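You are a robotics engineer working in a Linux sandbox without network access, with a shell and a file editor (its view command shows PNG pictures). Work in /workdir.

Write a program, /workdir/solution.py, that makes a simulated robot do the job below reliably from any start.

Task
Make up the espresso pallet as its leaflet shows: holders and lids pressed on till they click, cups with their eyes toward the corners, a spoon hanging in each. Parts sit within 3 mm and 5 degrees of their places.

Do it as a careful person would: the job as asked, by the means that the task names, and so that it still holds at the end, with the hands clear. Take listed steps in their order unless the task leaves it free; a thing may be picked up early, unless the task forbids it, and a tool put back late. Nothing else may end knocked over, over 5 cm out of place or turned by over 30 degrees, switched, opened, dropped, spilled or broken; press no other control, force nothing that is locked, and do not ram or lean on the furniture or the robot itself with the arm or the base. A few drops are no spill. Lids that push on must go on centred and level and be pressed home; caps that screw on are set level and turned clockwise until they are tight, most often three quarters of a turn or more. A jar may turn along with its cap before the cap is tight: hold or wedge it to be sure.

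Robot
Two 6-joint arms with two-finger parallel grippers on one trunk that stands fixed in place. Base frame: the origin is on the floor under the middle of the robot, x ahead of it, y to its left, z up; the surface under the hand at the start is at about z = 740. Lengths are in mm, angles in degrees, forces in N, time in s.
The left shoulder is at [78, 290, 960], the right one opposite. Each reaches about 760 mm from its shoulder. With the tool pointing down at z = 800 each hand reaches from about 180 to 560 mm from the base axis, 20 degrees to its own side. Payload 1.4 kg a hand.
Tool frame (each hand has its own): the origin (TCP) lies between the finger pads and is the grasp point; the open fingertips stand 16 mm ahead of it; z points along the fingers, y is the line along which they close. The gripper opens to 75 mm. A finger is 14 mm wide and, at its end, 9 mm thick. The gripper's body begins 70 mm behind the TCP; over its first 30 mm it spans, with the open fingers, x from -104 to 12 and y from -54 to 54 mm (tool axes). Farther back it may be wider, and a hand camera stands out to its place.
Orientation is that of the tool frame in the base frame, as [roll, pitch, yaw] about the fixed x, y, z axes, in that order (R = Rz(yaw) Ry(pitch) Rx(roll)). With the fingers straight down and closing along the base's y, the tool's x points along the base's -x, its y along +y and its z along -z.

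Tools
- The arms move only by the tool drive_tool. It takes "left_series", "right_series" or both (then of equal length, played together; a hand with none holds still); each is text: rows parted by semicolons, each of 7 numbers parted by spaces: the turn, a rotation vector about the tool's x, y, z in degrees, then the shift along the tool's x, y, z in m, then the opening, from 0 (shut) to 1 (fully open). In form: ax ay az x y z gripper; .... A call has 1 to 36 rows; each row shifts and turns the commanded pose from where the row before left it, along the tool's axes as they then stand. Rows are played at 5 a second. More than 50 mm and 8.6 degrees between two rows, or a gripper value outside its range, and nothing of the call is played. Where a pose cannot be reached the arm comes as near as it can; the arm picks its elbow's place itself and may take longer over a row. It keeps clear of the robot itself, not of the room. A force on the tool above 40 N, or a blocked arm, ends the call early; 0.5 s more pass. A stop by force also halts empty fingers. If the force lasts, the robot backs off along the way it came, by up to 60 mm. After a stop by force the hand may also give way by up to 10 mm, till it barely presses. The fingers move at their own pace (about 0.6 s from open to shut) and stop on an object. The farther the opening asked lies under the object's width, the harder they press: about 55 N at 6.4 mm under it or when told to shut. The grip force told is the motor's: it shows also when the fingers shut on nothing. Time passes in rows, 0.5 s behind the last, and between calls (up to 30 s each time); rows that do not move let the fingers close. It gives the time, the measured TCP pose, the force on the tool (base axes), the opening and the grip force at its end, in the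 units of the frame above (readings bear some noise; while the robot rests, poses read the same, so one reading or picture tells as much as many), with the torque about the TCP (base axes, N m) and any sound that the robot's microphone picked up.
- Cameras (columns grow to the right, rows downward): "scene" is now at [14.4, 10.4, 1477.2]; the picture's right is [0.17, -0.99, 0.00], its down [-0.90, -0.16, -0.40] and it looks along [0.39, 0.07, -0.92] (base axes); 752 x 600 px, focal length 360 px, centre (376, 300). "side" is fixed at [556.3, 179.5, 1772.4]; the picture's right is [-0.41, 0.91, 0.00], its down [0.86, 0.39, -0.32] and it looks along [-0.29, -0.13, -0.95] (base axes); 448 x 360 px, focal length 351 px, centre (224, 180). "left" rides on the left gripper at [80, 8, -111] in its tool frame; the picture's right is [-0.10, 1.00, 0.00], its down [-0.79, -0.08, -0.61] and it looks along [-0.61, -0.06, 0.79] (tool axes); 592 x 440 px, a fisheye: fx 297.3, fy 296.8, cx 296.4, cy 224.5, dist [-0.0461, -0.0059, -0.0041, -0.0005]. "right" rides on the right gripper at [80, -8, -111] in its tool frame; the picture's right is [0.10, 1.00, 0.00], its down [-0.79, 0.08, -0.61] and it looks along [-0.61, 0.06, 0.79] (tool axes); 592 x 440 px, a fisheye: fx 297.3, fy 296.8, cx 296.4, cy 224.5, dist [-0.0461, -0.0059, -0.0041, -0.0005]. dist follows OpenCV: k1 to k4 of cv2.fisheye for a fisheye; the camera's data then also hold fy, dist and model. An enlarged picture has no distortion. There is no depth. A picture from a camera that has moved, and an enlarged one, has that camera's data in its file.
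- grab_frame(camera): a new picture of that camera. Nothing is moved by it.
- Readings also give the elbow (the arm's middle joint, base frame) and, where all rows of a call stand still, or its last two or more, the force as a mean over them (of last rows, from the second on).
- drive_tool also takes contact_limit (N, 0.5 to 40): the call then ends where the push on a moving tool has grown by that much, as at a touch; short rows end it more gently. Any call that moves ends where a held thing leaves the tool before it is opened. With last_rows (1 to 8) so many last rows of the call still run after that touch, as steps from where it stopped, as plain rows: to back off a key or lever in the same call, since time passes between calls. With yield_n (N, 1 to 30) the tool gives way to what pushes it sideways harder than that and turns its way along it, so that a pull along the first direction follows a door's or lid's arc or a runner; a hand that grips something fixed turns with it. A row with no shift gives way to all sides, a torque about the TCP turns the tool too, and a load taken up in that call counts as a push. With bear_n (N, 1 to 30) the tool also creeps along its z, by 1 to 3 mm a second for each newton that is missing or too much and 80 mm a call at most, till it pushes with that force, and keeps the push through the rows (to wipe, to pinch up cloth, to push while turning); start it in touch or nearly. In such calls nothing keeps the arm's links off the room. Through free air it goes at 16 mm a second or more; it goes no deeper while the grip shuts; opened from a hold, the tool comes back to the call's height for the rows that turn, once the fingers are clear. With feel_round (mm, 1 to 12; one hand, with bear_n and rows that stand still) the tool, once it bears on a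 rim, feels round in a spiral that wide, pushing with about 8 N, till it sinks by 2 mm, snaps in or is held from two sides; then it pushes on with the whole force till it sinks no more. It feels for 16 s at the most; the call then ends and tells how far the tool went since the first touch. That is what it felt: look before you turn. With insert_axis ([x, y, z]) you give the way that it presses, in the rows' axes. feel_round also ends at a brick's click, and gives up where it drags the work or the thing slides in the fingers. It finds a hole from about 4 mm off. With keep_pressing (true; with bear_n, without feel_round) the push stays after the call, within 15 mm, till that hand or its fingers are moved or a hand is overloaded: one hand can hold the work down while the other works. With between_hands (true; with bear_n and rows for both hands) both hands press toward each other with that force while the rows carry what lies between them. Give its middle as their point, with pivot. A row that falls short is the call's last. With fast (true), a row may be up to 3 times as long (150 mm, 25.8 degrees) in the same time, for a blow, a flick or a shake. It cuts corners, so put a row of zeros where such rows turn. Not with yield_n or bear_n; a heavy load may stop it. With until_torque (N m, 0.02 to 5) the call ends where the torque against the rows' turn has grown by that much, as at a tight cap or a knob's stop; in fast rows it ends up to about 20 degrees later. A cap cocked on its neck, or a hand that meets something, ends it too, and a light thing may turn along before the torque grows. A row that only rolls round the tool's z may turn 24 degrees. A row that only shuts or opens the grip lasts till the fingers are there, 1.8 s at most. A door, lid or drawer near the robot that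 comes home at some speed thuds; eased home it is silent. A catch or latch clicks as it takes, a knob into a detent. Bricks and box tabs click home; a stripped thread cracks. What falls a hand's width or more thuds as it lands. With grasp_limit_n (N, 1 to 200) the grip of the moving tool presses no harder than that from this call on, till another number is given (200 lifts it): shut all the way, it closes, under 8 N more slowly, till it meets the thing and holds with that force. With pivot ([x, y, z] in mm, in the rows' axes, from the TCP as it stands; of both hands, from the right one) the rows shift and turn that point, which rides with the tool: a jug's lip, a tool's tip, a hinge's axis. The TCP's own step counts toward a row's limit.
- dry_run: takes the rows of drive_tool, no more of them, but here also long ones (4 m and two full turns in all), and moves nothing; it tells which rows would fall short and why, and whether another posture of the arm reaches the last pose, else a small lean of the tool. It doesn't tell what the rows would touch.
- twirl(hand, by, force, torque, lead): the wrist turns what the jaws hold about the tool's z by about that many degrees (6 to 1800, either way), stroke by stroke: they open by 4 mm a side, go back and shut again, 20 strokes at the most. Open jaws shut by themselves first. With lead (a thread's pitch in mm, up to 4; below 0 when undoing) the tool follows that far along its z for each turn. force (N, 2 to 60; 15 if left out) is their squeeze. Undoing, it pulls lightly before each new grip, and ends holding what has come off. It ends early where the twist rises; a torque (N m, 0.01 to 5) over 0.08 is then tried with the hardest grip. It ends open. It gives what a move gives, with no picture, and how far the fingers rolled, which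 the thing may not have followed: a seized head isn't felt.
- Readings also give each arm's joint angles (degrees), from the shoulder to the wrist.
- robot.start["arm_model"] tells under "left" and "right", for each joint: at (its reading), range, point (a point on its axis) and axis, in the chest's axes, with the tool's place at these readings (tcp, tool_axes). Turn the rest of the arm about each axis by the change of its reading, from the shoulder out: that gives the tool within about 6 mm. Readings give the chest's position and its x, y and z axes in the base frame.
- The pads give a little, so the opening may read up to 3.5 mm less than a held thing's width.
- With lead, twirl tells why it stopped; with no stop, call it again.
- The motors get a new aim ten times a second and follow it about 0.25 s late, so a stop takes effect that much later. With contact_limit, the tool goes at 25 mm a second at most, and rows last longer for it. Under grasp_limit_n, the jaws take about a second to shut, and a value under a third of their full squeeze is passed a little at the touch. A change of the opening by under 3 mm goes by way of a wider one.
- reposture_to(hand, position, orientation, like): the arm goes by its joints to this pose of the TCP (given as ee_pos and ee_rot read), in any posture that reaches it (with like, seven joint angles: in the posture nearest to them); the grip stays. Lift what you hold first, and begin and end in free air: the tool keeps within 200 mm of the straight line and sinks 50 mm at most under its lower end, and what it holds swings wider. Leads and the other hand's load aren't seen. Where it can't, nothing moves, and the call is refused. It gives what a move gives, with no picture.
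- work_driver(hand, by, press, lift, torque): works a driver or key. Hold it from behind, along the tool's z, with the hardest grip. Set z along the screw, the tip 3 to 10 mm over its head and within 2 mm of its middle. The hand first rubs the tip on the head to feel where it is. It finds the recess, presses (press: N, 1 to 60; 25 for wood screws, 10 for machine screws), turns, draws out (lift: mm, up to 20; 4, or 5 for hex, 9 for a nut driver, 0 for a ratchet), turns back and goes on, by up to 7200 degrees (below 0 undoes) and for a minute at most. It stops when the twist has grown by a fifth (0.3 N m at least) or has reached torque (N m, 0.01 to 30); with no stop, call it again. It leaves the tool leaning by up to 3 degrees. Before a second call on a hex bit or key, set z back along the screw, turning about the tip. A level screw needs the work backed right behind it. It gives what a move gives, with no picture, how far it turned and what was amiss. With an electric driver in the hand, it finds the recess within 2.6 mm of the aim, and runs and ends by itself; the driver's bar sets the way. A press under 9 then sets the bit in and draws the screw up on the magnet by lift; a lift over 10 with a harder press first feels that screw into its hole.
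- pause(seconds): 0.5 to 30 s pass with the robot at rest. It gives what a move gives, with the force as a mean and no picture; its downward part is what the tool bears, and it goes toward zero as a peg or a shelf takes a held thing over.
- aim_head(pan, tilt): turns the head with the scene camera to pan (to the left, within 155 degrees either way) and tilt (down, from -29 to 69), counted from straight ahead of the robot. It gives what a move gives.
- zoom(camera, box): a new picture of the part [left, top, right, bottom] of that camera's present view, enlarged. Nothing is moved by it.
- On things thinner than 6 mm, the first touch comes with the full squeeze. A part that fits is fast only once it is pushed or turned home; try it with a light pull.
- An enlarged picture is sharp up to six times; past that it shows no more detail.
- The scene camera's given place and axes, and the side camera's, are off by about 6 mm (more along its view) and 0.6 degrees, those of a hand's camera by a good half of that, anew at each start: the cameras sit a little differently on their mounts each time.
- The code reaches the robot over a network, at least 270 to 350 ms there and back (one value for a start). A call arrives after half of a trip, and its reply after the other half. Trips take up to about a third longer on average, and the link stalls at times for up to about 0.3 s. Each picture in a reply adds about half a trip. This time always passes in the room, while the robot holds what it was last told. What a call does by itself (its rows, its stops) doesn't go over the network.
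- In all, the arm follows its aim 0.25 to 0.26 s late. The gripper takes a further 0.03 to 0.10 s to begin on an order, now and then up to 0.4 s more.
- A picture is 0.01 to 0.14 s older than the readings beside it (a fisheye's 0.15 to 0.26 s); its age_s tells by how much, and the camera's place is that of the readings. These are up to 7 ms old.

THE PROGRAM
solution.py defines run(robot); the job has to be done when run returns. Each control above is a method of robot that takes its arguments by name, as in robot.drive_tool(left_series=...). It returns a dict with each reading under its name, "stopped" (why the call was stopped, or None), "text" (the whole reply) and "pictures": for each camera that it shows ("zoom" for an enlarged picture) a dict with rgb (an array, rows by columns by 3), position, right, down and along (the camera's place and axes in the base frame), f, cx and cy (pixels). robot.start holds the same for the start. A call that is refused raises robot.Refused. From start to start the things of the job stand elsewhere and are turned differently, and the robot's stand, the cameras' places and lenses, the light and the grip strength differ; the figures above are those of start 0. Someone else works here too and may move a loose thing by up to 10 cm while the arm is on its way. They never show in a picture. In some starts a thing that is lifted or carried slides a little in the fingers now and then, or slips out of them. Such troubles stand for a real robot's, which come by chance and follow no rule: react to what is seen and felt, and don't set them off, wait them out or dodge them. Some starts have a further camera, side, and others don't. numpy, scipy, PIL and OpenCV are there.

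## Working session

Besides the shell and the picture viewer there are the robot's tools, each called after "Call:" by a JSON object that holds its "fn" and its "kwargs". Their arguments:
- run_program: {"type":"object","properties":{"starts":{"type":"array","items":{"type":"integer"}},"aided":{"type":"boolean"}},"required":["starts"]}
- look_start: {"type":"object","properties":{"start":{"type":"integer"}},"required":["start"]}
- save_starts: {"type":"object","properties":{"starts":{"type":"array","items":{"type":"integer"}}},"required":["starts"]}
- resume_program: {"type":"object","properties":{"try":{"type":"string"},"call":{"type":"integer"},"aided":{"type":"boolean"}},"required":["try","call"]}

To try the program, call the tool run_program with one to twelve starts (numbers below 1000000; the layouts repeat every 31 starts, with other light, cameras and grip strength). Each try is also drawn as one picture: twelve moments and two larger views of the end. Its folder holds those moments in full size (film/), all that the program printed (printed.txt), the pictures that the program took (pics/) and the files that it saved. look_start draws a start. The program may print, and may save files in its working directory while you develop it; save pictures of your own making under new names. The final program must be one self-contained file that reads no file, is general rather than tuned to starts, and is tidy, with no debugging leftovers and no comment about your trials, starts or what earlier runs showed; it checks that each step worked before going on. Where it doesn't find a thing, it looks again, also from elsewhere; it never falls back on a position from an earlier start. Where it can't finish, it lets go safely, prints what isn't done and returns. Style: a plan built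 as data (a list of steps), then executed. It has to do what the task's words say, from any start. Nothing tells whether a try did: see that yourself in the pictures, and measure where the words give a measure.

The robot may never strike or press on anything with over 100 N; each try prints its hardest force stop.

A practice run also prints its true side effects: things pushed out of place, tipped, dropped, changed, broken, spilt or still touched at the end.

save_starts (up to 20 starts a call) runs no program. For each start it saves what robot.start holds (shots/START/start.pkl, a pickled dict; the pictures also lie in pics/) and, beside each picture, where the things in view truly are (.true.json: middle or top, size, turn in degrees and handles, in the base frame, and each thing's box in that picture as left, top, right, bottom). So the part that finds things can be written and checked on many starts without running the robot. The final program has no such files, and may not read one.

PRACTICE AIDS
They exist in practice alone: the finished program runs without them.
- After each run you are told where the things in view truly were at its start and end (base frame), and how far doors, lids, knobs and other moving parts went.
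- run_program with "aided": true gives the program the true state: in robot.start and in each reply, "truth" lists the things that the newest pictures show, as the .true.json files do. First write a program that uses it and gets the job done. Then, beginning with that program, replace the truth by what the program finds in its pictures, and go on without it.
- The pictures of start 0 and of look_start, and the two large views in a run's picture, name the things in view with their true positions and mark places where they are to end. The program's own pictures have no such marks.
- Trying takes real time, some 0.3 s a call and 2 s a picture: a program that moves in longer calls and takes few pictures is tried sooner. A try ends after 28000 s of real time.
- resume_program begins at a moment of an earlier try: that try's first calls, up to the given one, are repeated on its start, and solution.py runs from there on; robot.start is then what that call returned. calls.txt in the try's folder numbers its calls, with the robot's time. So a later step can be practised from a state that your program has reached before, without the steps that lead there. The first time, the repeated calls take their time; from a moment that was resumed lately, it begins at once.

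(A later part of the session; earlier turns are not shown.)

```bash
cd /workdir; cat src/i_run.py
```

```text
# ---------------------------------------------------------------- the job

SEATS = {HOLDER: turn(2, 45), CUP: shift(z=HOLDER_FLOOR),       # in a corner's frame
         LID: shift(z=LID_SEAT), SPOON: HUNG}                   # in the cup's
LIMITS = {HOLDER: (3, 3, 5, 5), CUP: (3, 3, 2.5, 3.5),          # too high, aside, turned, tilted
          LID: (3, 3, 5, 5), SPOON: (3, 3, 5.5, 3.3)}
TRIES = 9


@dataclass
class Step:
    """See to it that this corner of the plate has its part of this kind, sitting as it should."""
    kind: Kind
    corner: int = 0
    slack: float = 1.0              # the limits are taken so many times
    mends: int = 3                  # how often a part that is there may be set right; with 0 it is only checked

    def __str__(self):
        return 'the plate' if self.kind is PLATE else f'the {self.kind.name} at corner {self.corner + 1}'


def make_plan(bench, planner):
    """The leaflet's steps, corner by corner, and then rounds that set the cups and spoons straight.

    The eye that is easiest to reach gets its spoon last, so that the others may pass through it.
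    """
    places = [bench.plate.pose @ corner @ SEATS[CUP] for corner in CORNERS]
    near_first = sorted(range(4), key=lambda corner: places[corner][0, 3])
    built = bench.board + bulk_of(part for part in bench.parts if part.kind not in SEATS)
    built += [piece for place in places for piece in moved(CUP.bulk + moved(LID.bulk, SEATS[LID]), place)]
    hardships = [planner.hardship(bench.all_of(SPOON), Part(CUP, place), built) for place in places]
    hard_first = sorted(range(4), key=lambda corner: -hardships[corner])
    return [*[Step(HOLDER, near_first[-1]), Step(PLATE)] * 2,
            *(Step(HOLDER, corner) for corner in near_first[::-1]),
            *(Step(CUP, corner) for corner in near_first),
            *(Step(LID, corner) for corner in near_first),
            *(Step(SPOON, corner, slack=4) for corner in hard_first),
            *(Step(kind, corner, slack, mends) for slack, mends in ((1, 3), (1.2, 3), (1.4, 2), (1.5, 0))
              for corner in hard_first for kind in (LID, CUP, SPOON))]


class Job:
    """Carries out the steps, and copes with what goes wrong in them."""

    def __init__(self, robot):
        self.bench = Bench(robot)
        self.hands = Hands(robot, self.bench)
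        self.arms, self.eyes, self.planner = self.hands.arms, self.hands.eyes, self.hands.planner
        self.faults = {str(Step(kind, corner)): 'is not in place' for kind in SEATS for corner in range(4)}

    def prepare(self):
        """Finds the things, and learns how far the arms' readings are off."""
        bench = self.bench
        for arm in self.arms:
            self.hands.park(arm)
        bench.search(bench.head)
        if bench.plate.lost:
            self.find_lost()
        for arm in self.arms:
            self.hands.calibrate(arm)
        bench.board = moved(BOARD, shift(*np.mean([arm.errors[6:9] for arm in self.arms], 0)))
        bench.plate.seat = bench.plate.pose
        bench.learn_table()
        self.find_lost()

    def find_lost(self):
        """Looks for what is lost: with the head, and then with each hand from several places."""
        bench = self.bench
        for (x, y), arm in itertools.product(((0, 0), (330, 40), (330, 260), (470, 40), (450, 300), (260, 170)),
                                             self.arms):
            if any(part.lost for part in bench.things if part.kind not in (LEAFLET, SPOON)):
                view = self.planner.overlook(arm, (x, y * arm.side, 960), 0) if x else None
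                if view is not None:
                    self.hands.travel(arm, view)
                    bench.search(arm, arm.hiders(), 0.55)
                bench.search(bench.head, self.hands.limbs(), 0.5 if x > 400 else 0.62)
        if bench.plate.lost:
            raise Trouble('the plate is not to be seen')

    def recover(self):
        """Frees the hands, and finds what has fallen or been moved."""
        spoons = [arm.load for arm in self.arms if arm.load and arm.load.kind is SPOON]
        for arm in sorted(self.arms, key=lambda a: a.load is None):
            self.hands.empty(arm)
        self.bench.level()
        self.bench.call_roll(self.bench.head, self.hands.limbs())
        self.find_lost()
        for spoon in spoons:
            self.find_hanging(spoon)

    def find_hanging(self, spoon):
        """Looks whether a spoon that has left the fingers has slid into a slot at either end of its way."""
        for base, seat in self.hands.ends:
            if spoon.lost and not base.root.lost:
                spoon.seat = seat
                spoon.rest(base.pose @ seat, base)
                with contextlib.suppress(Trouble):
                    self.survey(spoon)

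    def part_at(self, kind, corner):
        plate = self.bench.plate
        return next((part for part in self.bench.all_of(kind)
                     if part.root is plate and apart(part.pose, plate.pose @ CORNERS[corner]) < 50), None)

    def place_for(self, step):
        """What the step's part is to sit on, and where on that."""
        if step.kind in (HOLDER, CUP):
            return self.bench.plate, CORNERS[step.corner] @ SEATS[step.kind]
        cup = self.part_at(CUP, step.corner)
        if cup is None:
            raise Trouble('its cup is not in place')
        return cup, SEATS[step.kind]

    def survey(self, part):
        """Looks how a part sits on its base, from other sides if need be."""
        seen = False
        for arm, view in itertools.islice(self.planner.lookouts(self.arms, part), 3):
            self.hands.travel(arm, view)
            seen |= self.eyes.sight(arm, part, 14, afresh=True)
            if seen and (part.marks_seen or part.kind is not CUP):
                break
        if not seen and not self.bench.is_fast(part):
            part.rest(levelled(part.pose, TABLE), None)
            part.lost = True
            raise Trouble(f'the {part.kind.name} is not in its place')
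        self.hands.surveyed.add(part)

    def inspect(self, step):
        """What is wrong with the step's part, or None."""
        bench, kind = self.bench, step.kind
        if kind is PLATE:
            return 'is too near the robot' if any(bench.clicks) and self.planner.plate_shift() is not None else None
        part, seat = self.part_at(kind, step.corner), self.place_for(step)[1]
        if part is None:
            return 'is not in place'
        if part not in self.hands.surveyed and not (kind is LID and part.wanted and bench.is_fast(part)):
            self.survey(part)
        if kind in CLICKS and not bench.is_fast(part):
            return 'has not clicked'
        miss = inv(seat) @ part.offset
        x, y, z = apply(miss, [0, 0, kind.middle]) - [0, 0, kind.middle]
        misses = abs(z), math.hypot(x, y), abs(wrap(yaw_of(miss), kind.period)), tilt_of(miss)
        fault = next((f'is {word} by {value:.1f} {measure}' for word, measure, value, limit in zip(
            ('too high or low', 'aside', 'turned', 'tilted'), ('mm', 'mm', 'degrees', 'degrees'),
            misses, LIMITS[kind]) if value > limit * step.slack), None)
        if kind in CLICKS:
            part.offset = seat @ turn(2, yaw_of(miss))
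        elif kind is CUP and not fault:
            part.offset = seat @ levelled(miss, 0)
        part.wanted = True
        return fault

    def choose(self, find, *args):
        """The best move that `find` gives and the robot's own body is not in the way of, or None."""
        for _ in range(12):
            move = find(*args)
            blocked = [(move.arm, tool, np.inf) for tool in (move.tools() if move else ())
                       if move.arm.body_room(tool) < 25 and not move.arm.reaches(tool)]
            if not blocked:
                return move
            self.planner.shunned += blocked
        return None

    def shove(self, part, motion):
        """Shifts or turns the plate by a holder, or a cup by its lid, which is pressed home too."""
        handles = [other for other in self.bench.parts
                   if other.base is part and (other.kind is LID or self.bench.is_fast(other))]
        move = self.choose(self.planner.best_shove, handles, motion)
        if move is None:
            raise Trouble(f'no hand can shift the {part.kind.name}')
        self.planner.shunned.append((move.arm, move.tools()[0], 1))
        self.hands.shove(move, motion)

    def straighten(self, spoon):
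        """Sets a hanging spoon upright, if a hand can get there. Flanking its flat also untwists it."""
        lean = abs(lean_of(spoon, spoon.base.pose))
        axis = int(lean[1] > 1.8 and lean[0] < max(1.8, 0.5 * lean[1]))
        move = self.choose(self.planner.best_straddle, spoon, axis)
        if move is None and lean[1 - axis] > 1.8:
            axis = 1 - axis
            move = self.choose(self.planner.best_straddle, spoon, axis)
        if move:
            self.planner.shunned.append((move.arm, move.tools()[1], 0.3))
            self.hands.straighten(move, axis)

    def bring(self, parts, base, seat, wary):
        """Makes the next move that brings one of the parts to its seat. If `wary`, first calls the roll."""
        bench, move = self.bench, parts and self.choose(self.planner.next_move, parts, base, seat)
        if not move:
            return False
        arm, part, kind, tools = move.arm, move.part, move.part.kind, move.tools()
        try:
            if part not in self.hands.surveyed:
                for _, view in itertools.islice(self.planner.lookouts([arm], part, heading_of(tools[0])), 1):
                    arm.opening = opening_for(kind)
                    self.hands.travel(arm, view)
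                    if wary and not (bench.call_roll(arm, arm.hiders())
                                     and bench.call_roll(bench.head, self.hands.limbs())):
                        raise Trouble('something has been moved')
                    before = part.pose
                    self.eyes.sight(arm, part, 14, afresh=part.base is None)
                    if abs(yaw_of(inv(before) @ part.pose)) > 8:
                        return True
            part.wanted = False
            self.hands.pick(move)
            self.hands.set_down(move)
        except Trouble:
            self.planner.shunned.append((arm, tools[arm.load is not None], 2.5))
            raise
        if move.base not in (None, base):
            self.survey(part)
        return True

    def mend(self, step, fault, wary):
        """Makes the next move toward the step's end."""
        bench, kind = self.bench, step.kind
        if kind is PLATE:
            return self.shove(bench.plate, self.planner.plate_shift())
        there, (base, seat) = self.part_at(kind, step.corner), self.place_for(step)
        if there and kind is CUP and self.part_at(LID, step.corner):
            return self.shove(there, levelled(base.pose @ seat, 0) @ inv(levelled(there.pose, 0)))
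        if there and kind is LID:
            return self.shove(base, SAME)
        if there and kind is SPOON and 'high' not in fault:
            return self.straighten(there)
        free = [there] if there else [part for part in bench.all_of(kind) if not part.wanted]
        if not (self.bring(free, base, seat, wary)
                or (kind is SPOON and not there and self.bring(self.planner.replaceable(free), base, seat, wary))):
            raise Trouble(f'no {kind.name} can be brought there')
        return None

    def carry_out(self, step):
        """Checks and mends till the step is done. Returns whether the next steps can follow."""
        troubles, troubled, mends = [], False, 0
        for attempt in range(TRIES):
            try:
                if troubled:
                    self.recover()
                troubled = False
                self.bench.level()
                self.faults[str(step)] = 'could not be checked'
                fault = self.faults[str(step)] = self.inspect(step)
                there = self.part_at(step.kind, step.corner)
                if not fault or mends == step.mends or (there and self.bench.is_fast(there)) or attempt == TRIES - 1:
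                    break
                mends += there is not None
                self.bench.level()
                self.mend(step, fault, wary=attempt < 3)
            except Trouble as trouble:
                print(f'Trouble with {step}: {trouble}.')
                troubles.append(str(trouble))
                troubled = True
                if troubles[-3:] == troubles[-1:] * 3:
                    break
        if troubled:
            self.recover()
        return step.kind in (PLATE, SPOON) or self.part_at(step.kind, step.corner) is not None

    def finish(self):
        """Lets go of whatever is held, takes the hands away, and tells how things stand."""
        for arm in sorted(self.arms, key=lambda a: a.load is None):
            try:
                self.hands.empty(arm)
            except Trouble as trouble:
                print(f'The {arm.name} arm could not be taken away: {trouble}.')
        faults = [f'{what} {fault}' for what, fault in self.faults.items() if fault and what != str(Step(PLATE))]
        print('Not done: ' + '; '.join(faults) + '.' if faults else 'The pallet is made up.')


def run(robot):
    job = Job(robot)
    try:
        job.prepare()
        for step in make_plan(job.bench, job.planner):
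            if not job.carry_out(step):
                raise Trouble(f'{step} could not be placed')
    except Trouble as trouble:
        print(f'Stopped: {trouble}.')
    job.finish()
```

```bash
cd /workdir; cat src/f_bench.py; cat dev/ed.py; cat dev/t_ck.py; cat dev/hooks.py dev/x4.py
```

```text
# ---------------------------------------------------------------- what is on the bench

CLICKS = {HOLDER: 1, LID: 2}


def set_down(pose, height, eye=None):
    """The pose, brought to that height: along the line of sight from `eye`, or straight."""
    way = np.array([0, 0, 1.0]) if eye is None else pose[:3, 3] - eye
    return shift(*way * (height - pose[2, 3]) / way[2]) @ pose


class Bench:
    """All that is known of the things on the bench."""

    def __init__(self, robot):
        self.head = Head(robot)
        self.things = [Part(kind) for kind in (PLATE, HOLDER, CUP, LID, LEAFLET, RACK)
                       for _ in range(kind.count)]
        self.plate, rack = self.things[0], self.things[-1]
        self.things += [Part(SPOON, slot, rack) for slot in RACK_SLOTS]
        self.board = BOARD
        self.clicks = [0] * 4       # how many parts have snapped on at each corner of the plate
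        self.table = None           # planes round the space that is known to be over the table

    @property
    def parts(self):
        """The things whose places are known."""
        return [part for part in self.things if not part.root.lost]

    @property
    def loose(self):
        return [part for part in self.parts if part.base is None and part.kind is not LEAFLET]

    def all_of(self, kind):
        return [part for part in self.parts if part.kind is kind]

    def obstacles(self, *but):
        return self.board + bulk_of(part for part in self.things if part not in but)

    def group_of(self, part):
        """The part and all that it carries."""
        return [part] + [member for other in self.things if other.base is part
                         for member in self.group_of(other)]

    def model_of(self, part, pieces):
        """The pieces of that name (see Kind) of the part and of all that it carries in a known way."""
        return [piece for member in self.group_of(part)
                if member is part or not (member.kind is SPOON and member.handled)
                for piece in moved(getattr(member.kind, pieces), inv(part.pose) @ member.pose)]

    def corner_at(self, pose):
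        return min(range(4), key=lambda corner: apart(pose, self.plate.pose @ CORNERS[corner]))

    def hear(self, sound, tool):
        """Counts a snap or a pop at the corner where the tool is."""
        corner, most = self.corner_at(tool), 1 + any(apart(lid.pose, tool) < 50 for lid in self.all_of(LID))
        self.clicks[corner] = np.clip(self.clicks[corner] + (1 if sound == 'snap' else -1), 0, most)

    def is_fast(self, part):
        """Whether the part has snapped on. A lid has only if the holder under it has too."""
        return part.base is not None and self.clicks[self.corner_at(part.pose)] >= CLICKS.get(part.kind, np.inf)

    def level(self):
        """Stands the things on the table again: a tilt or height seen last was the arm's own."""
        for part in self.loose:
            part.pose = levelled(part.pose, part.kind.foot)

    def free_spots(self, part, step):
        """Places within the arms' reach where a lost part could stand."""
        kind = part.kind
        spots = grid(900, step) + [0, 0, kind.foot]
        spots = spots[spots[:, 0] > BOARD_EDGE[0]]
        if kind.count == 1 and part.offset is not SAME:
            spots = spots[norm(spots[:, :2] - part.pose[:2, 3], axis=1) < 150]
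        if kind is PLATE:
            return spots[norm(spots[:, :2], axis=1) < 620]
        spots = spots[norm(spots[:, :2] - self.plate.pose[:2, 3], axis=1) < 560]
        return spots[gaps(spots + [0, 0, 5], bulk_of(self.parts)) > 12]

    def search(self, viewer, hiders=(), least=0.62):
        """Looks for all that is lost, with the head's camera or a hand's; `least` is the score it takes."""
        for kind in (PLATE, HOLDER, CUP, LID, LEAFLET, RACK):
            wanted = [part for part in self.things if part.kind is kind and part.lost]
            if wanted and (kind is PLATE or not self.plate.lost):
                self.search_for(wanted, viewer, list(hiders), least)

    def search_for(self, wanted, viewer, hiders, least):
        """Looks for lost parts of one kind, and takes in what bears a close look."""
        kind = wanted[0].kind
        step, half = max(3.5, kind.radius / 24), min(kind.period / 2, 90)
        spots = self.free_spots(wanted[0], step)
        picture = viewer.look(spots[::50]) if kind in (PLATE, RACK) else viewer.look()
        yaws = [0] if kind.marks else yaw_of(wanted[0].pose) + np.arange(-half, half, 6.0)
        for guess in candidates(picture, self.model_of(wanted[0], 'rough'), yaws, spots, step):
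            if not wanted or (kind is LEAFLET and not self.faces_plate(guess)):
                continue
            close = viewer.look(apply(guess, [0, 0, kind.middle]), kind.radius + 15)
            fit = fit_standing(close, kind, self.model_of(wanted[0], 'body'), guess, 2.5 * step,
                               self.board + bulk_of(self.parts) + hiders)
            if fit.score > least and fit.matched > 35 and apart(fit.pose, guess) < 6 * step:
                eye = close.pose[:3, 3]
                if kind is PLATE and viewer is self.head and self.table is None:
                    self.head.error = raised(self.head.error, kind.foot - fit.pose[2, 3])
                    eye = None
                pose = set_down(fit.pose, kind.foot, eye)
                if kind.count == 1 or self.room_for(kind, pose, self.parts) > -8:
                    wanted.pop().rest(pose, None)

    @staticmethod
    def room_for(kind, pose, others):
        """How far a part at that pose would keep from the others."""
        return gaps(apply(pose, kind.skin), bulk_of(others)).min()

    def faces_plate(self, leaflet):
        x, y, _ = apply(inv(leaflet), self.plate.pose[:3, 3])
        inside = gaps(np.array([part.middle for part in self.parts]), moved(LEAFLET.bulk, leaflet)) < 0
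        return x < -100 and abs(y) < 250 and not inside.any()

    def learn_table(self):
        """The table is taken to go as far as the things stand."""
        feet = [part.pose[:3, 3] for part in self.loose] + list(apply(self.plate.pose, PLATE.skin))
        self.table = ConvexHull(np.vstack([box((x,), (y,), (0, 1000)) for x, y, _ in feet])).equations

    def call_roll(self, viewer, hiders):
        """Marks as lost what should be in view but is not there. Returns whether all was there."""
        picture, before = viewer.look(), len(self.parts)
        for part in self.loose:
            model, hiding = self.model_of(part, 'body'), hiders + self.obstacles(*self.group_of(part))
            whole = len(picture.outline(model, part.pose)[0])
            if (not picture.shows(picture.project(part.middle), 40)
                    or norm(part.middle - picture.pose[:3, 3]) > (1000 if viewer is self.head else 420)
                    or len(picture.outline(model, part.pose, hiding)[0]) < max(30, 0.6 * whole)):
                continue
            part.lost = not (self.shows(picture, part, model, hiding) or self.shows(
                viewer.look(part.middle, part.kind.radius + 30), part, model, hiding))
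        return len(self.parts) == before

    @staticmethod
    def shows(picture, part, model, hiders):
        fit = locate(picture, model, part.pose, shift(*part.middle), 16, (5, 5, 5, 1, 1, 1), hiders)
        return fit.confirms(part.pose)


import re
def sub(f,a,b,n=1):
    p='/workdir/'+(f if '/' in f else 'src/'+f+('' if f.endswith('.py') else '.py')); s=open(p).read()
    assert s.count(a)>=1, (f,a[:60])
    assert n!=1 or s.count(a)==1,(f,'many',a[:60])
    open(p,'w').write(s.replace(a,b))
def cut(f,start,end,new):
    p='/workdir/'+(f if '/' in f else 'src/'+f+('' if f.endswith('.py') else '.py')); s=open(p).read()
    i=s.index(start); j=s.index(end,i+1) if end else len(s)
    open(p,'w').write(s[:i]+new+s[j:])
exec(open('/workdir/dev/lib.py').read())
import os; os.makedirs('/tmp/mock',exist_ok=True); os.chdir('/tmp/mock')
exec(open('/workdir/dev/hooks.py').read())
def ck(run,c):
    J=load(f'/workdir/runs/{run}/ck{c}.pkl',None)
    for a in J.arms: a.reaches=lambda t:True
    J.bench.level(); return J
# ---- development hooks
import pickle,time,os,traceback,builtins
np.set_printoptions(precision=1,suppress=True,linewidth=250)
TMAX=3300; LOGF=open('log.txt','w'); CALL=[0]; LAST={}; TRUTH=[[]]
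def log(*a): builtins.print(f"[{CALL[0]}]",*[re.sub(r'\[ +','[',re.sub(r' +',' ',str(x))) for x in a],file=LOGF,flush=True)
def print(*a): log('!!',*a); builtins.print(f'[{CALL[0]}]',*[str(x)[:170] for x in a])
class Spy:
    def __init__(s,r): s.r=r; s.start=r.start; s.Refused=r.Refused
    def __getattr__(s,n):
        f=getattr(s.r,n)
        def g(**k):
            if LAST.get('t',0)>TMAX or time.process_time()>1400: raise RuntimeError('dev limit')
            r=f(**k); CALL[0]+=1
            if 't' in r: LAST.update(r)
            if 'truth' in r and r.get('pictures'): TRUTH[0]=r['truth']
            odd=[l[:130] for l in r['text'].split('\n') if not re.match(r'(t|left_\w+( \w+)?|right_\w+( \w+)?|chest \w+|head pan, tilt):|\w+ joints allow|stopped in',l)]
            opts={a:b for a,b in k.items() if 'series' not in a}
            h='left' if 'left_series' in k else 'right'
            if n=='drive_tool' and (odd or opts or r['stopped'] or abs(r[h+'_ft_force'][2])>6):
                log('  drive',opts or '','F',r[h+'_ft_force'],'z',r[h+'_ee_pos'][2],'w',r[h+'_grip_width'],re.sub(r'\(\w+ hand\): ','',(r['stopped'] or '')[11:160]).split('changed by as much')[0],odd or '')
            elif 'heard' in r['text']: log('  heard',n,re.findall('heard.*',r['text']))
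            if n=='dry_run': log('  dry',r['text'][:90])
            return r
        return g
FITS=[]
_fit=Picture.fit
def _f(s,model,guess,*a,**k):
    f=_fit(s,model,guess,*a,**k); FITS.append(f); return f
Picture.fit=_f
def rel(a,b):
    t=to_twist(b@inv(a)); t[:3]=b[:3,3]-a[:3,3]; return t
def wrap_method(cls,name,fmt,nf=3):
    f=getattr(cls,name)
    def g(s,*a,**k):
        n=len(FITS); pre=fmt(s,a,k,None,True); r='EXC'
        try: r=f(s,*a,**k)
        finally:
            t=fmt(s,a,k,r,pre)
            if t: log(name,t,' '.join(f'{x.score:.2f}/{x.matched}' for x in FITS[n:][-nf:]) if nf else '')
        return r
    setattr(cls,name,g)
SEEN=[]
def _snap(s,arm,name,pre,post):
    SEEN.append((CALL[0],arm.name,name,arm.pose,arm.width,arm.mount(arm.errors),pre,post.copy(),[(p.kind.name,p.pose.copy()) for p in s.bench.parts],TRUTH[0]))
def _sight(s,a,k,r,pre):
    if pre is True: return a[1].pose.copy()
    _snap(s,a[0],a[1].kind.name,pre,a[1].pose)
    return f'{a[1].kind.name} {r} {a[1].pose[:3,3]} y{yaw_of(a[1].pose):.1f} t{tilt_of(a[1].pose):.1f} d{rel(pre,a[1].pose)[[0,1,2,5]]}'
wrap_method(Eyes,'refit',_sight)
def _load(s,a,k,r,pre):
    L=a[0].load
    if pre is True: return L.pose.copy(),L.offset.copy()
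    _snap(s,a[0],'load '+L.kind.name,pre[0],L.pose)
    d=rel(pre[1],L.offset)
    return f'{L.kind.name} {r or ""} w{a[0].width} t{tilt_of(L.pose):.1f} d{d}'+(' SLID' if norm(d[:3])>2.5 or norm(d[3:])>3.5 else '')
wrap_method(Eyes,'sight_load',_load,4)
wrap_method(Hands,'calibrate',lambda s,a,k,r,pre: 0 if pre is True else f'{len(a[0].views)} e {a[0].errors} m {a[0].mount_shift}',0)
wrap_method(Arm,'settle',lambda s,a,k,r,pre: CALL[0] if pre is True else norm(rel(a[0],s.pose)[:3])>(a[1] if len(a)>1 else 1) and f'n{CALL[0]-pre} miss {rel(a[0],s.pose)}',0)
def _foot(m): return shift(z=-SPOON_TIP) if m.part.kind is SPOON else SAME
wrap_method(Hands,'lower',lambda s,a,k,r,pre: 0 if pre is True else f'{to_twist(inv(a[0].goal@_foot(a[0]))@a[0].part.pose@_foot(a[0]))}',0)
wrap_method(Hands,'seat',lambda s,a,k,r,pre: CALL[0] if pre is True else f'{a[0].part.kind.name} {r} n{CALL[0]-pre}',0)
wrap_method(Eyes,'stays',lambda s,a,k,r,pre: 0 if pre is True else f'{a[1].kind.name} {r}',1)
wrap_method(Hands,'line_up',lambda s,a,k,r,pre: CALL[0] if pre is True else f'n{CALL[0]-pre} {a[1]} {to_twist(inv(a[0].goal@_foot(a[0]))@a[0].part.pose@_foot(a[0]))}',0)
def hp(g): return f"h{wrap(heading_of(g)):.0f} p{math.degrees(-math.asin(g[2,0])):.0f}"
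wrap_method(Job,'choose',lambda s,a,k,r,pre: 0 if pre is True else (f'==== {a[0].__name__[5:]} {r.arm.name} {r.part.kind.name} {r.part.pose[:2,3]} {hp(r.grasp)} -> {r.goal[:3,3]} H{wrap(heading_of(r.tools()[1])-yaw_of(r.base.pose if r.base else SAME)):.0f} base {r.base and r.base.kind.name} drop {r.drop} cost {r.cost:.1f} t{LAST.get("t")} cpu{time.process_time():.0f}' if r and r!='EXC' else '==== None'),0)
wrap_method(Hands,'shove',lambda s,a,k,r,pre: 0 if pre is True else f'{to_twist(a[1])[5]:.1f} clicks {s.bench.clicks}',0)
_bear=Arm.bear
def _b(s,pose,force,offset):
    _bear(s,pose,force,offset); log('bear',force,'F',LAST[s.name+'_ft_force'],'off',rel(pose,s.pose))
Arm.bear=_b
wrap_method(Eyes,'strays',lambda s,a,k,r,pre: 0 if pre is True else f'{r:.1f}' if r!='EXC' else r,1)
wrap_method(Bench,'call_roll',lambda s,a,k,r,pre: 0 if pre is True else r is not True and f'{type(a[0]).__name__} lost {[(p.kind.name,p.pose[:2,3].round()) for p in s.things if p.lost]}')
wrap_method(Bench,'search_for',lambda s,a,k,r,pre: list(a[0]) if pre is True else f'{type(a[1]).__name__} {pre[0].kind.name} {[(p.pose[:2,3].round(),round(yaw_of(p.pose))) if not p.lost else None for p in pre]}'.replace('array',''),0)
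def tru(p): return [(t['centre'],t['yaw'],t['tilt']) for t in TRUTH[0] if t['name'].endswith(p.kind.name) and norm(np.array(t['centre'][:2])-p.pose[:2,3])<40]
def _insp(s,a,k,r,pre):
    if pre is True: return 0
    p=a[0]; v=apply(inv(p.pose if p.kind is CUP or not p.base else p.base.pose@EYE),min(s.arms,key=lambda x:apart(x.pose,p.pose)).lens.pose[:3,3])
    return f'>>>> {p.kind.name} {r or ""} {to_twist(inv(p.seat)@p.offset)} az{bearing(v):.0f} {"" if p.marks_seen or p.kind is not CUP else "NOMARKS"} c{s.bench.clicks[s.bench.corner_at(p.pose)]} truth {tru(p)} {[t["yaw"] for t in TRUTH[0] if "plate" in t["name"]]}'
wrap_method(Job,'survey',_insp,1)
wrap_method(Job,'inspect',lambda s,a,k,r,pre: 0 if pre is True else r and r!='is not in place' and f'>>>> FAULT {a[0]} {r}',0)
wrap_method(Hands,'straighten',lambda s,a,k,r,pre: (CALL[0],lean_of(a[0].part,a[0].base.pose),tru(a[0].part)) if pre is True else f'>>>> ax{a[1]} n{CALL[0]-pre[0]} from {pre[1]} {pre[2]} to {lean_of(a[0].part,a[0].base.pose)} {tru(a[0].part)} cup {tru(a[0].base)}',0)
wrap_method(Eyes,'sight_spoon',lambda s,a,k,r,pre: 0 if pre is True else a[0].opening<28 and f'{r} lean {lean_of(a[1],a[1].base.pose)} tool {apply(inv(a[1].base.pose@HUNG),apply(a[0].pose,[0,0,TIP]))} w {a[0].width} {LAST.get(a[0].name+"_gripper_force")} truth {tru(a[1])} {tru(a[1].base)}',0)
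def dump(): pickle.dump(SEEN,open('seen.pkl','wb'))
KINDS={k.name:k for k in (HOLDER,CUP,LID,SPOON,RACK,PLATE,LEAFLET)}
class _P(pickle.Pickler):
    def persistent_id(s,o):
        if isinstance(o,Kind): return ('kind',o.name)
        if isinstance(o,Spy): return ('robot',0)
        if isinstance(o,type) and globals().get(o.__name__) is o: return ('class',o.__name__)
def save(J):
    with open(f'ck{CALL[0]}.pkl','wb') as f:
        for x in [a.lens for a in J.arms]+[J.bench.head.lens]: x.image=x.image[:2,:2]; x.grains={}; x.blanked=False
        _P(f).dump(J)
def load(path,robot):
    class U(pickle.Unpickler):
        def persistent_load(s,p): return KINDS[p[1]] if p[0]=='kind' else robot if p[0]=='robot' else globals()[p[1]]
    CALL[0]=int(re.findall(r'ck(\d+)',path)[0])
    return U(open(path,'rb')).load()
_carry=Job.carry_out; _plan=make_plan; _run=run; _Job=Job; _finish=Job.finish
def _c(s,step):
    save(s); log('#### checkpoint',s.index,step); r=_carry(s,step); s.index+=1; return r
Job.carry_out=_c
def make_plan(bench,planner):
    J=JOB[0]
    if not hasattr(J,'plan'): J.plan=_plan(bench,planner); J.index=0
    return J.plan[J.index:]
JOB=[]
def _fin(s):
    _finish(s); s.bench.head.look(s.bench.plate.middle+[0,0,50],130); log('END t',LAST.get('t'),'cpu',time.process_time())
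Job.finish=_fin
def _init(s,robot,_i=Job.__init__):
    JOB.append(s)
    if CK: s.__dict__.update(load(CK,robot).__dict__); s.prepare=None; del s.prepare; Job.prepare=lambda s:None
    else: _i(s,robot)
Job.__init__=_init
def run(robot):
    try: _run(Spy(robot))
    except Exception: print(traceback.format_exc()[-160:]); log(traceback.format_exc()[-900:])
    dump()
CK=os.path.exists('/workdir/dev/CK') and open('/workdir/dev/CK').read().strip()
T0=time.time()
_fin2=Job.finish
def _fin3(s):
    log('>>>> JOB DONE',[f for f in s.faults.values() if f],round(time.time()-T0),[(t['name'][-5:],t['yaw'],t['tilt']) for t in TRUTH[0]])
    _fin2(s)
Job.finish=_fin3
```

```bash
cd /workdir; cat src/d_arm.py; sed -n 1,113p src/a_geom.py
```

```text
# ---------------------------------------------------------------- the arms

SIDES = {'left': 1, 'right': -1}
SHOULDER = np.array([60.0, 300.0, 960.0])
UPPER_ARM, FOREARM, BEND, WRIST = 264.0, 252.24, 13.76, 74.0
WRIST_TO_TCP = np.array([44.2, 0.0, 166.3])
JOINT_RANGES = np.array([[-148, 173], [-88, 118], [BEND + 9, 175], [-88, 88], [2, 178], [-118, 118]])
STIFFNESS = np.array([320, 320, 320, 10, 10, 10])           # of the joints, in N m to the radian
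ERROR_SIZES = np.array([1.5, 1.5, 1.5, 3, 3, 3, 12, 10, 4, 0.4, 0.4, 0.4])
VIEW_NOISE = np.array([1.2, 1.2, 1.2, 0.3, 0.3, 0.3])
DOWN = np.diag([-1.0, 1.0, -1.0, 1.0])
CAMERA_AT = np.array([80.0, 0.0, -111.0])
FULL_OPENING = 75.0
TIP = 17.5                          # how far the fingers reach beyond the TCP
FINGER = [(16, -4.5, 6.5, 2.6), (2, -16.2, 7.3, 4.4), (-15, -27.2, 8.7, 6.8),
          (-40, -44, 9.5, 16.6), (-72, -80, 11, 24)]            # z, least x, most x, thickness
PALM = Solid(box((-104, 12), (-58, 58), (-105, -68)))


def finger_pieces(side):
    rings = [box((x0, x1), (-0.4 * side, (t - 0.4) * side), (z,)) for z, x0, x1, t in FINGER]
    return [Solid(np.r_[a, b], 'dark' if a[0, 2] > -20 else None, 'finger', 1.5)
            for a, b in zip(rings, rings[1:])]


FINGERS = {side: finger_pieces(side) for side in (1, -1)}
FINGER_SKIN = np.vstack([
    box(np.linspace(min(-7, 0.84 * z - 18) if z > 4 else 1.05 * z - 31, 7 + (16 - z) / 18, 3 if z > 4 else 8),
        (0, np.interp(-z, [-16, 15, 72], [8, 9, 22])), (z,))
    for z in (*np.arange(TIP, 0, -3.0), *np.arange(-5, -72, -9.0))])
HAND_SKIN = np.vstack([
    box(np.linspace(-104, 12, 9), np.linspace(-56, 56, 9), (-70, -100)),
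    lathe([(45, z) for z in range(-120, -260, -25)], -44, 0, 14),
    CAMERA_AT + box((-20, 0, 20), (-26, -9, 9, 26), (-25, -5, 15)),
    box((25, 45), (-15, 15), (-115, -140))])


def hand_model(opening):
    return [(solid, shift(y=side * opening / 2)) for side in FINGERS for solid in FINGERS[side]] \
        + placed([PALM])


def hand_skin(opening):
    """Points all over the hand, in the tool's frame."""
    finger = FINGER_SKIN + [0, opening / 2, 0]
    return np.vstack([finger, finger * [1, -1, 1], HAND_SKIN])


def hand_pose(point, heading=0.0, pitch=0.0):
    """Fingers down, the camera looking toward `heading`; `pitch` points the fingers ahead."""
    return standing(*point, heading) @ turn(1, -pitch) @ DOWN


def heading_of(tool):
    return bearing(tool[:3, 1]) - 90


def forward(side, q):
    return (standing(*SHOULDER * [1, side, 1], -side * q[0]) @ shift(x=20) @ turn(1, q[1])
            @ shift(z=UPPER_ARM) @ turn(1, q[2] - BEND) @ shift(z=FOREARM) @ turn(1, q[3] + BEND)
            @ shift(z=WRIST) @ turn(0, side * (90 - q[4])) @ turn(2, -side * q[5])
            @ shift(*WRIST_TO_TCP))


def inverse(side, pose):
    """The joint angles for a pose of the tool; the elbow is straight where it is too far."""
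    x, y, z = pose[:3, 3] - pose[:3, :3] @ WRIST_TO_TCP - SHOULDER * [1, side, 1]
    swing = math.atan2(y, x)
    ahead = math.cos(swing) * pose[0, :3] + math.sin(swing) * pose[1, :3]
    aside = math.cos(swing) * pose[1, :3] - math.sin(swing) * pose[0, :3]
    dip = math.atan2(ahead[2], pose[2, 2]) % (2 * math.pi)
    out, up = math.hypot(x, y) - 20 - WRIST * math.sin(dip), z - WRIST * math.cos(dip)
    cosine = (out ** 2 + up ** 2 - UPPER_ARM ** 2 - FOREARM ** 2) / (2 * UPPER_ARM * FOREARM)
    elbow = math.acos(max(-1, min(1, cosine)))
    shoulder = math.atan2(out, up) - math.atan2(FOREARM * math.sin(elbow),
                                                UPPER_ARM + FOREARM * math.cos(elbow))
    return np.degrees([-side * swing, shoulder, elbow, dip - shoulder - elbow,
                       side * math.asin(max(-1, min(1, aside[2]))),
                       -side * math.atan2(aside[0], aside[1])]) + [0, 0, BEND, -BEND, 90, 0]


def joint_room(q):
    return np.minimum(q - JOINT_RANGES[:, 0], JOINT_RANGES[:, 1] - q).min()


def body_room(side, pose):
    """How far the hand and wrist keep from the board and from the arm's own foot."""
    balls = apply(pose, [(0, 0, 0), (-44, 0, -85), (-44, 0, -154)])
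    board = np.hypot(*np.maximum(balls[:, [0, 2]] - BOARD_EDGE, 0).T) - [20, 90, 115]
    foot = balls - SHOULDER * [1, side, 1]
    foot[:, 2] = np.maximum(foot[:, 2], 0)
    return min(board.min(), (norm(foot, axis=1) - [50, 140, 170]).min())


class Arm:
    """One arm. Poses are true ones: the readings are put right by what calibration found."""

    def __init__(self, robot, name, hear):
        self.robot, self.name, self.side, self.hear = robot, name, SIDES[name], hear
        self.shoulder = SHOULDER * [1, self.side, 1]
        self.errors = np.zeros(12)          # joint offsets, shift of the base, turn of the camera
        self.heard = []
        self.take(robot.start)
        self.aim = self.read
        self.trail = SAME                   # from the reading to the aim, in free air
        self.opening = self.width
        self.lens = Picture(robot.start['pictures'][name])
        self.given_mount = inv(self.read) @ self.lens.pose
        self.mount_shift = np.zeros(3)
        self.views = []                     # pairs of a reading and the camera's true pose
        self.load = None

    def take(self, reply):
        roll, pitch, yaw = reply[self.name + '_ee_rot']
        self.read = standing(*reply[self.name + '_ee_pos'], yaw) @ turn(1, pitch) @ turn(0, roll)
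        self.width = reply[self.name + '_grip_width']
        self.push = reply[self.name + '_ft_force'][2]
        self.elbow = np.array(reply[self.name + '_elbow'])
        self.listen(reply)

    def listen(self, reply):
        for sound in re.findall('snap|pop', ' '.join(re.findall('heard: .*', reply.get('text', '')))):
            self.heard.append(sound)
            self.hear(sound, self.pose)

    def corrected(self, read, errors):
        nominal = inverse(self.side, read)
        return (shift(*errors[6:9]) @ forward(self.side, nominal + errors[:6])
                @ inv(forward(self.side, nominal)) @ read)

    def mount(self, errors):
        """The camera in the tool's frame; it is turned about the fingertips, which it sees."""
        return (shift(z=8) @ from_twist([0, 0, 0, *errors[9:]]) @ shift(z=-8)
                @ shift(*self.mount_shift) @ self.given_mount)

    @property
    def pose(self):
        return self.corrected(self.read, self.errors)

    @property
    def heading(self):
        return heading_of(self.pose)

    def joints(self, pose):
        return inverse(self.side, shift(*-self.errors[6:9]) @ pose) - self.errors[:6]

    def as_read(self, pose):
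        guess = forward(self.side, self.joints(pose))
        return guess @ inv(self.corrected(guess, self.errors)) @ pose

    def pose_of(self, q):
        return shift(*self.errors[6:9]) @ forward(self.side, q + self.errors[:6])

    def room(self, pose):
        """Degrees left to the nearest end of a joint; below 0 the pose is out of reach."""
        q = self.joints(pose)
        return min(joint_room(q), q[2] + self.errors[2] - JOINT_RANGES[2, 0])

    def body_room(self, pose):
        return body_room(self.side, forward(self.side, self.joints(pose)))

    def nearest(self, pose):
        """Joint angles well within their ranges that come near the pose."""
        return np.clip(self.joints(pose), JOINT_RANGES[:, 0] + 4, JOINT_RANGES[:, 1] - 4)

    def swing(self, start, end):
        """Poses on the way that the joints take from one pose to another."""
        a, b = self.nearest(start), self.nearest(end)
        return [self.pose_of(q) for q in np.linspace(a, b, 2 + int(abs(b - a).max() / 4))]

    def reaches(self, pose):
        """Asks the robot whether its own body is in the way of that pose."""
        ahead = hand_pose((400, 200 * self.side, 950))
        aims = [self.as_read(p) for p in self.swing(self.pose, ahead)[::6] + [ahead]
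                + self.swing(ahead, pose)[::6] + [pose]]
        rows = self.series(aims, 1000, 180)
        text = self.robot.dry_run(**{self.name + '_series': ';'.join(rows)})['text']
        return not re.search(rf'short: row [\d, ]*\b{len(rows)} ', text)

    def series(self, aims, mm, degrees):
        """The rows that lead through the aims."""
        rows, last = [], self.aim
        for aim in aims:
            whole, start = to_twist(inv(last) @ aim), last
            count = max(1, math.ceil(max(norm(whole[:3]) / mm, norm(whole[3:]) / degrees)))
            for i in range(1, count + 1):
                then = between(start, aim, i / count)
                step, last = to_twist(inv(last) @ then), then
                numbers = [*step[3:], *step[:3] / 1000, min(1, self.opening / FULL_OPENING)]
                rows.append(' '.join(f'{number:.6f}' for number in numbers))
        return rows

    def drive(self, aims, mm=45.0, degrees=8.0, **options):
        """Plays a motion. Returns why it ended early, or None."""
        rows, start = self.series(aims, mm, degrees), self.aim
        self.aim = aims[-1]
        for i in range(0, len(rows), 36):
            try:
                reply = self.robot.drive_tool(**{self.name + '_series': ';'.join(rows[i:i + 36])}, **options)
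            except self.robot.Refused as refusal:
                self.aim = self.read
                raise Trouble(f'a motion was refused: {refusal}') from refusal
            self.take(reply)
            reason = reply['stopped'] or ('out of reach' in reply['text'] and 'out of reach')
            if reason and "row's line" in reason:
                line = (self.aim - start)[:3, 3]
                self.aim = between(start, self.aim, (self.read - start)[:3, 3] @ line / (line @ line))
            elif reason:
                self.aim = self.read
            if reason:
                return reason
        return None

    def go(self, aims, mm=45.0, degrees=8.0):
        """Goes through free air, comes to rest, and notes how far the soft joints trail."""
        near = norm(to_twist(inv(self.aim) @ aims[-1])) < 45
        reason = self.drive(aims + aims[-1:], mm, degrees)
        if reason:
            raise Trouble(f'the {self.name} arm was stopped: {reason}')
        self.trail = between(self.trail, inv(self.read) @ self.aim, 0.5 if near else 1)

    def follow(self, poses):
        self.go([self.as_read(pose) for pose in poses])
        if norm(to_twist(self.trail)) > 8:
            self.aim, self.trail = self.read, SAME
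        self.settle(poses[-1], 5, tries=1)

    def aim_for(self, pose):
        return self.as_read(pose) @ self.trail

    @property
    def lag(self):
        """How much farther from its aim the hand is than in free air."""
        return norm((self.aim - self.read @ self.trail)[:3, 3])

    def bear(self, pose, force, offset):
        """Holds the pose and presses straight down at `offset`: each joint aims past it by what it will give."""
        aim = self.aim_for(pose)
        q = inverse(self.side, aim)
        heights = np.array([(forward(self.side, q + d) @ offset)[2, 3] for d in np.eye(7, 6, -1)])
        torques = force * (heights[0] - heights[1:]) / 1000 / math.radians(1)
        given = forward(self.side, q + np.degrees(torques / STIFFNESS))
        self.drive([given @ inv(forward(self.side, q)) @ aim] * 2, 8, 2)

    def step_to(self, pose):
        self.go([self.aim_for(pose)], 11, 4)

    def relax(self):
        """Stops pushing on what the hand touches."""
        self.drive([self.aim_for(self.pose)], 6, 2)

    def lift(self, height):
        self.step_to(raised(self.pose, height))

    def settle(self, pose, within, tries=2):
        """Goes to a pose near by, unless it is there."""
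        for _ in range(tries):
            miss = to_twist(inv(self.pose) @ pose)
            if max(norm(miss[:3]), norm(miss[3:])) > within:
                self.step_to(pose)

    def wait(self):
        self.take(self.robot.pause(seconds=0.5))

    def grip(self, force, opening=0.0):
        self.opening = opening
        self.drive([self.aim], grasp_limit_n=force)

    def open(self, opening):
        self.opening = opening
        self.drive([self.aim])

    def hiders(self):
        """The hand, as it stands in the camera's way."""
        return moved(hand_model(self.width), self.pose)

    def limbs(self):
        """The whole arm, roughly, as it stands in the head's way."""
        joints = [self.shoulder, self.elbow, *apply(self.pose, [-WRIST_TO_TCP, (0, 0, -50)])]
        cube = box(*[(-75, 75)] * 3)
        return placed([Solid(np.r_[a + cube, b + cube]) for a, b in zip(joints, joints[1:])])

    def holds(self):
        """Whether the fingers are as far apart as on what they should hold."""
        return self.load is not None and -6 < self.width - self.load.kind.width < 4

    def find_fingers(self, picture):
        """Learns where the camera sits, from the open fingers in its picture."""
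        picture.pose = self.mount(self.errors)
        fit = picture.fit(hand_model(self.width), np.eye(4), (4, 4, 4, 0.01, 0.01, 0.01), reach=6)
        picture.pose = self.pose @ inv(fit.pose) @ picture.pose
        return self.mount_shift - fit.pose[:3, 3], fit.score

    def calibrate(self, camera):
        """Takes in one more true pose of the camera, and finds the errors that suit them all."""
        self.views.append((self.read, camera))

        def misses(errors):
            mount = self.mount(errors)
            return np.concatenate([errors / ERROR_SIZES] + [
                to_twist(inv(self.corrected(read, errors)) @ seen @ inv(mount)) / VIEW_NOISE
                for read, seen in self.views])

        self.errors = least_squares(misses, self.errors, loss='soft_l1', f_scale=2, max_nfev=15).x

    def would_see(self, tool, point):
        """Whether the point would lie well within the camera's view from that pose of the tool."""
        self.lens.pose = tool @ self.given_mount
        return self.lens.shows(self.lens.project(point), 80)

    def look(self, points=None, size=0.0):
        """A picture of the hand's camera: all of it, or enlarged round the points."""
        self.lens.pose = self.pose @ self.mount(self.errors)
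        frame = None if points is None else frame_round(self.lens, points, size)
        if frame and frame[2] - frame[0] < 400:
            reply, name = self.robot.zoom(camera=self.name, box=frame), 'zoom'
        else:
            reply, name = self.robot.grab_frame(camera=self.name), self.name
        self.listen(reply)
        picture = Picture(reply['pictures'][name])
        self.read = picture.pose @ inv(self.given_mount)
        picture.pose = self.pose @ self.mount(self.errors)
        return picture


def frame_round(picture, points, size):
    """The square of the picture that shows the points with `size` mm to spare."""
    points = np.atleast_2d(points)
    pixels = picture.project(points)
    half = np.ptp(pixels, axis=0).max() / 2 + size * picture.scale_at(points.mean(0))
    half = np.clip(half, 50, picture.size.min() / 2)
    middle = np.clip((pixels.min(0) + pixels.max(0)) / 2, half, picture.size - half)
    return [int(value) for value in (*(middle - half), *(middle + half))]


"""Makes up the espresso pallet: holders, cups, lids and spoons, in the leaflet's order.

Parts are found by fitting their outlines to the pictures. Every grasp and every placing is
aimed with the hand's own camera from close by, and is checked before the next step begins.
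Lengths are in mm, angles in degrees, poses are 4 x 4 matrices in the base frame.
"""
import contextlib
import functools
import itertools
import math
import re
from dataclasses import dataclass, field

import cv2
import numpy as np
from scipy.optimize import least_squares
from scipy.spatial import ConvexHull
from scipy.spatial.distance import cdist

cv2.setNumThreads(1)
inv = np.linalg.inv
norm = np.linalg.norm
SAME = np.eye(4)


class Trouble(Exception):
    """A step did not work as it should."""


# ---------------------------------------------------------------- poses

def shift(x=0.0, y=0.0, z=0.0):
    pose = SAME.copy()
    pose[:3, 3] = x, y, z
    return pose


def turn(axis, degrees):
    """A turn about the x (0), y (1) or z (2) axis."""
    c, s = math.cos(math.radians(degrees)), math.sin(math.radians(degrees))
    i, j = (axis + 1) % 3, (axis + 2) % 3
    pose = SAME.copy()
    pose[i, i], pose[i, j], pose[j, i], pose[j, j] = c, -s, s, c
    return pose


def standing(x, y, z, yaw=0.0):
    return shift(x, y, z) @ turn(2, yaw)


def from_twist(twist):
    """The pose made of a shift and a rotation vector."""
    pose = shift(*twist[:3])
    pose[:3, :3] = cv2.Rodrigues(np.radians(np.array(twist[3:6], float)))[0]
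    return pose


def to_twist(pose):
    r = pose[:3, :3]
    sines = np.array([r[2, 1] - r[1, 2], r[0, 2] - r[2, 0], r[1, 0] - r[0, 1]]) / 2
    angle = math.atan2(norm(sines), (np.trace(r) - 1) / 2)
    vector = cv2.Rodrigues(r.copy())[0].ravel() if angle > 3 else sines / np.sinc(angle / math.pi)
    return np.r_[pose[:3, 3], np.degrees(vector)]


def between(a, b, share):
    pose = a @ from_twist(to_twist(inv(a) @ b) * share)
    pose[:3, 3] = a[:3, 3] + share * (b[:3, 3] - a[:3, 3])
    return pose


def apply(pose, points):
    return np.asarray(points, float) @ pose[:3, :3].T + pose[:3, 3]


def unit(vectors):
    return vectors / (norm(vectors, axis=-1, keepdims=True) + 1e-12)


def square_to(direction):
    """Two axes at right angles to the direction and to each other."""
    return np.linalg.svd(direction[None])[2][1:]


def wrap(angle, period=360.0):
    return (angle + period / 2) % period - period / 2


def bearing(vector):
    return math.degrees(math.atan2(vector[1], vector[0]))


def yaw_of(pose):
    return bearing(pose[:3, 0])


def tilt_of(pose):
    return math.degrees(math.acos(np.clip(pose[2, 2], -1, 1)))


def apart(a, b):
    """The level distance between two poses."""
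    return norm(a[:2, 3] - b[:2, 3])


def raised(pose, height):
    return shift(z=height) @ pose


def levelled(pose, height):
    return standing(*pose[:2, 3], height, yaw_of(pose))
```

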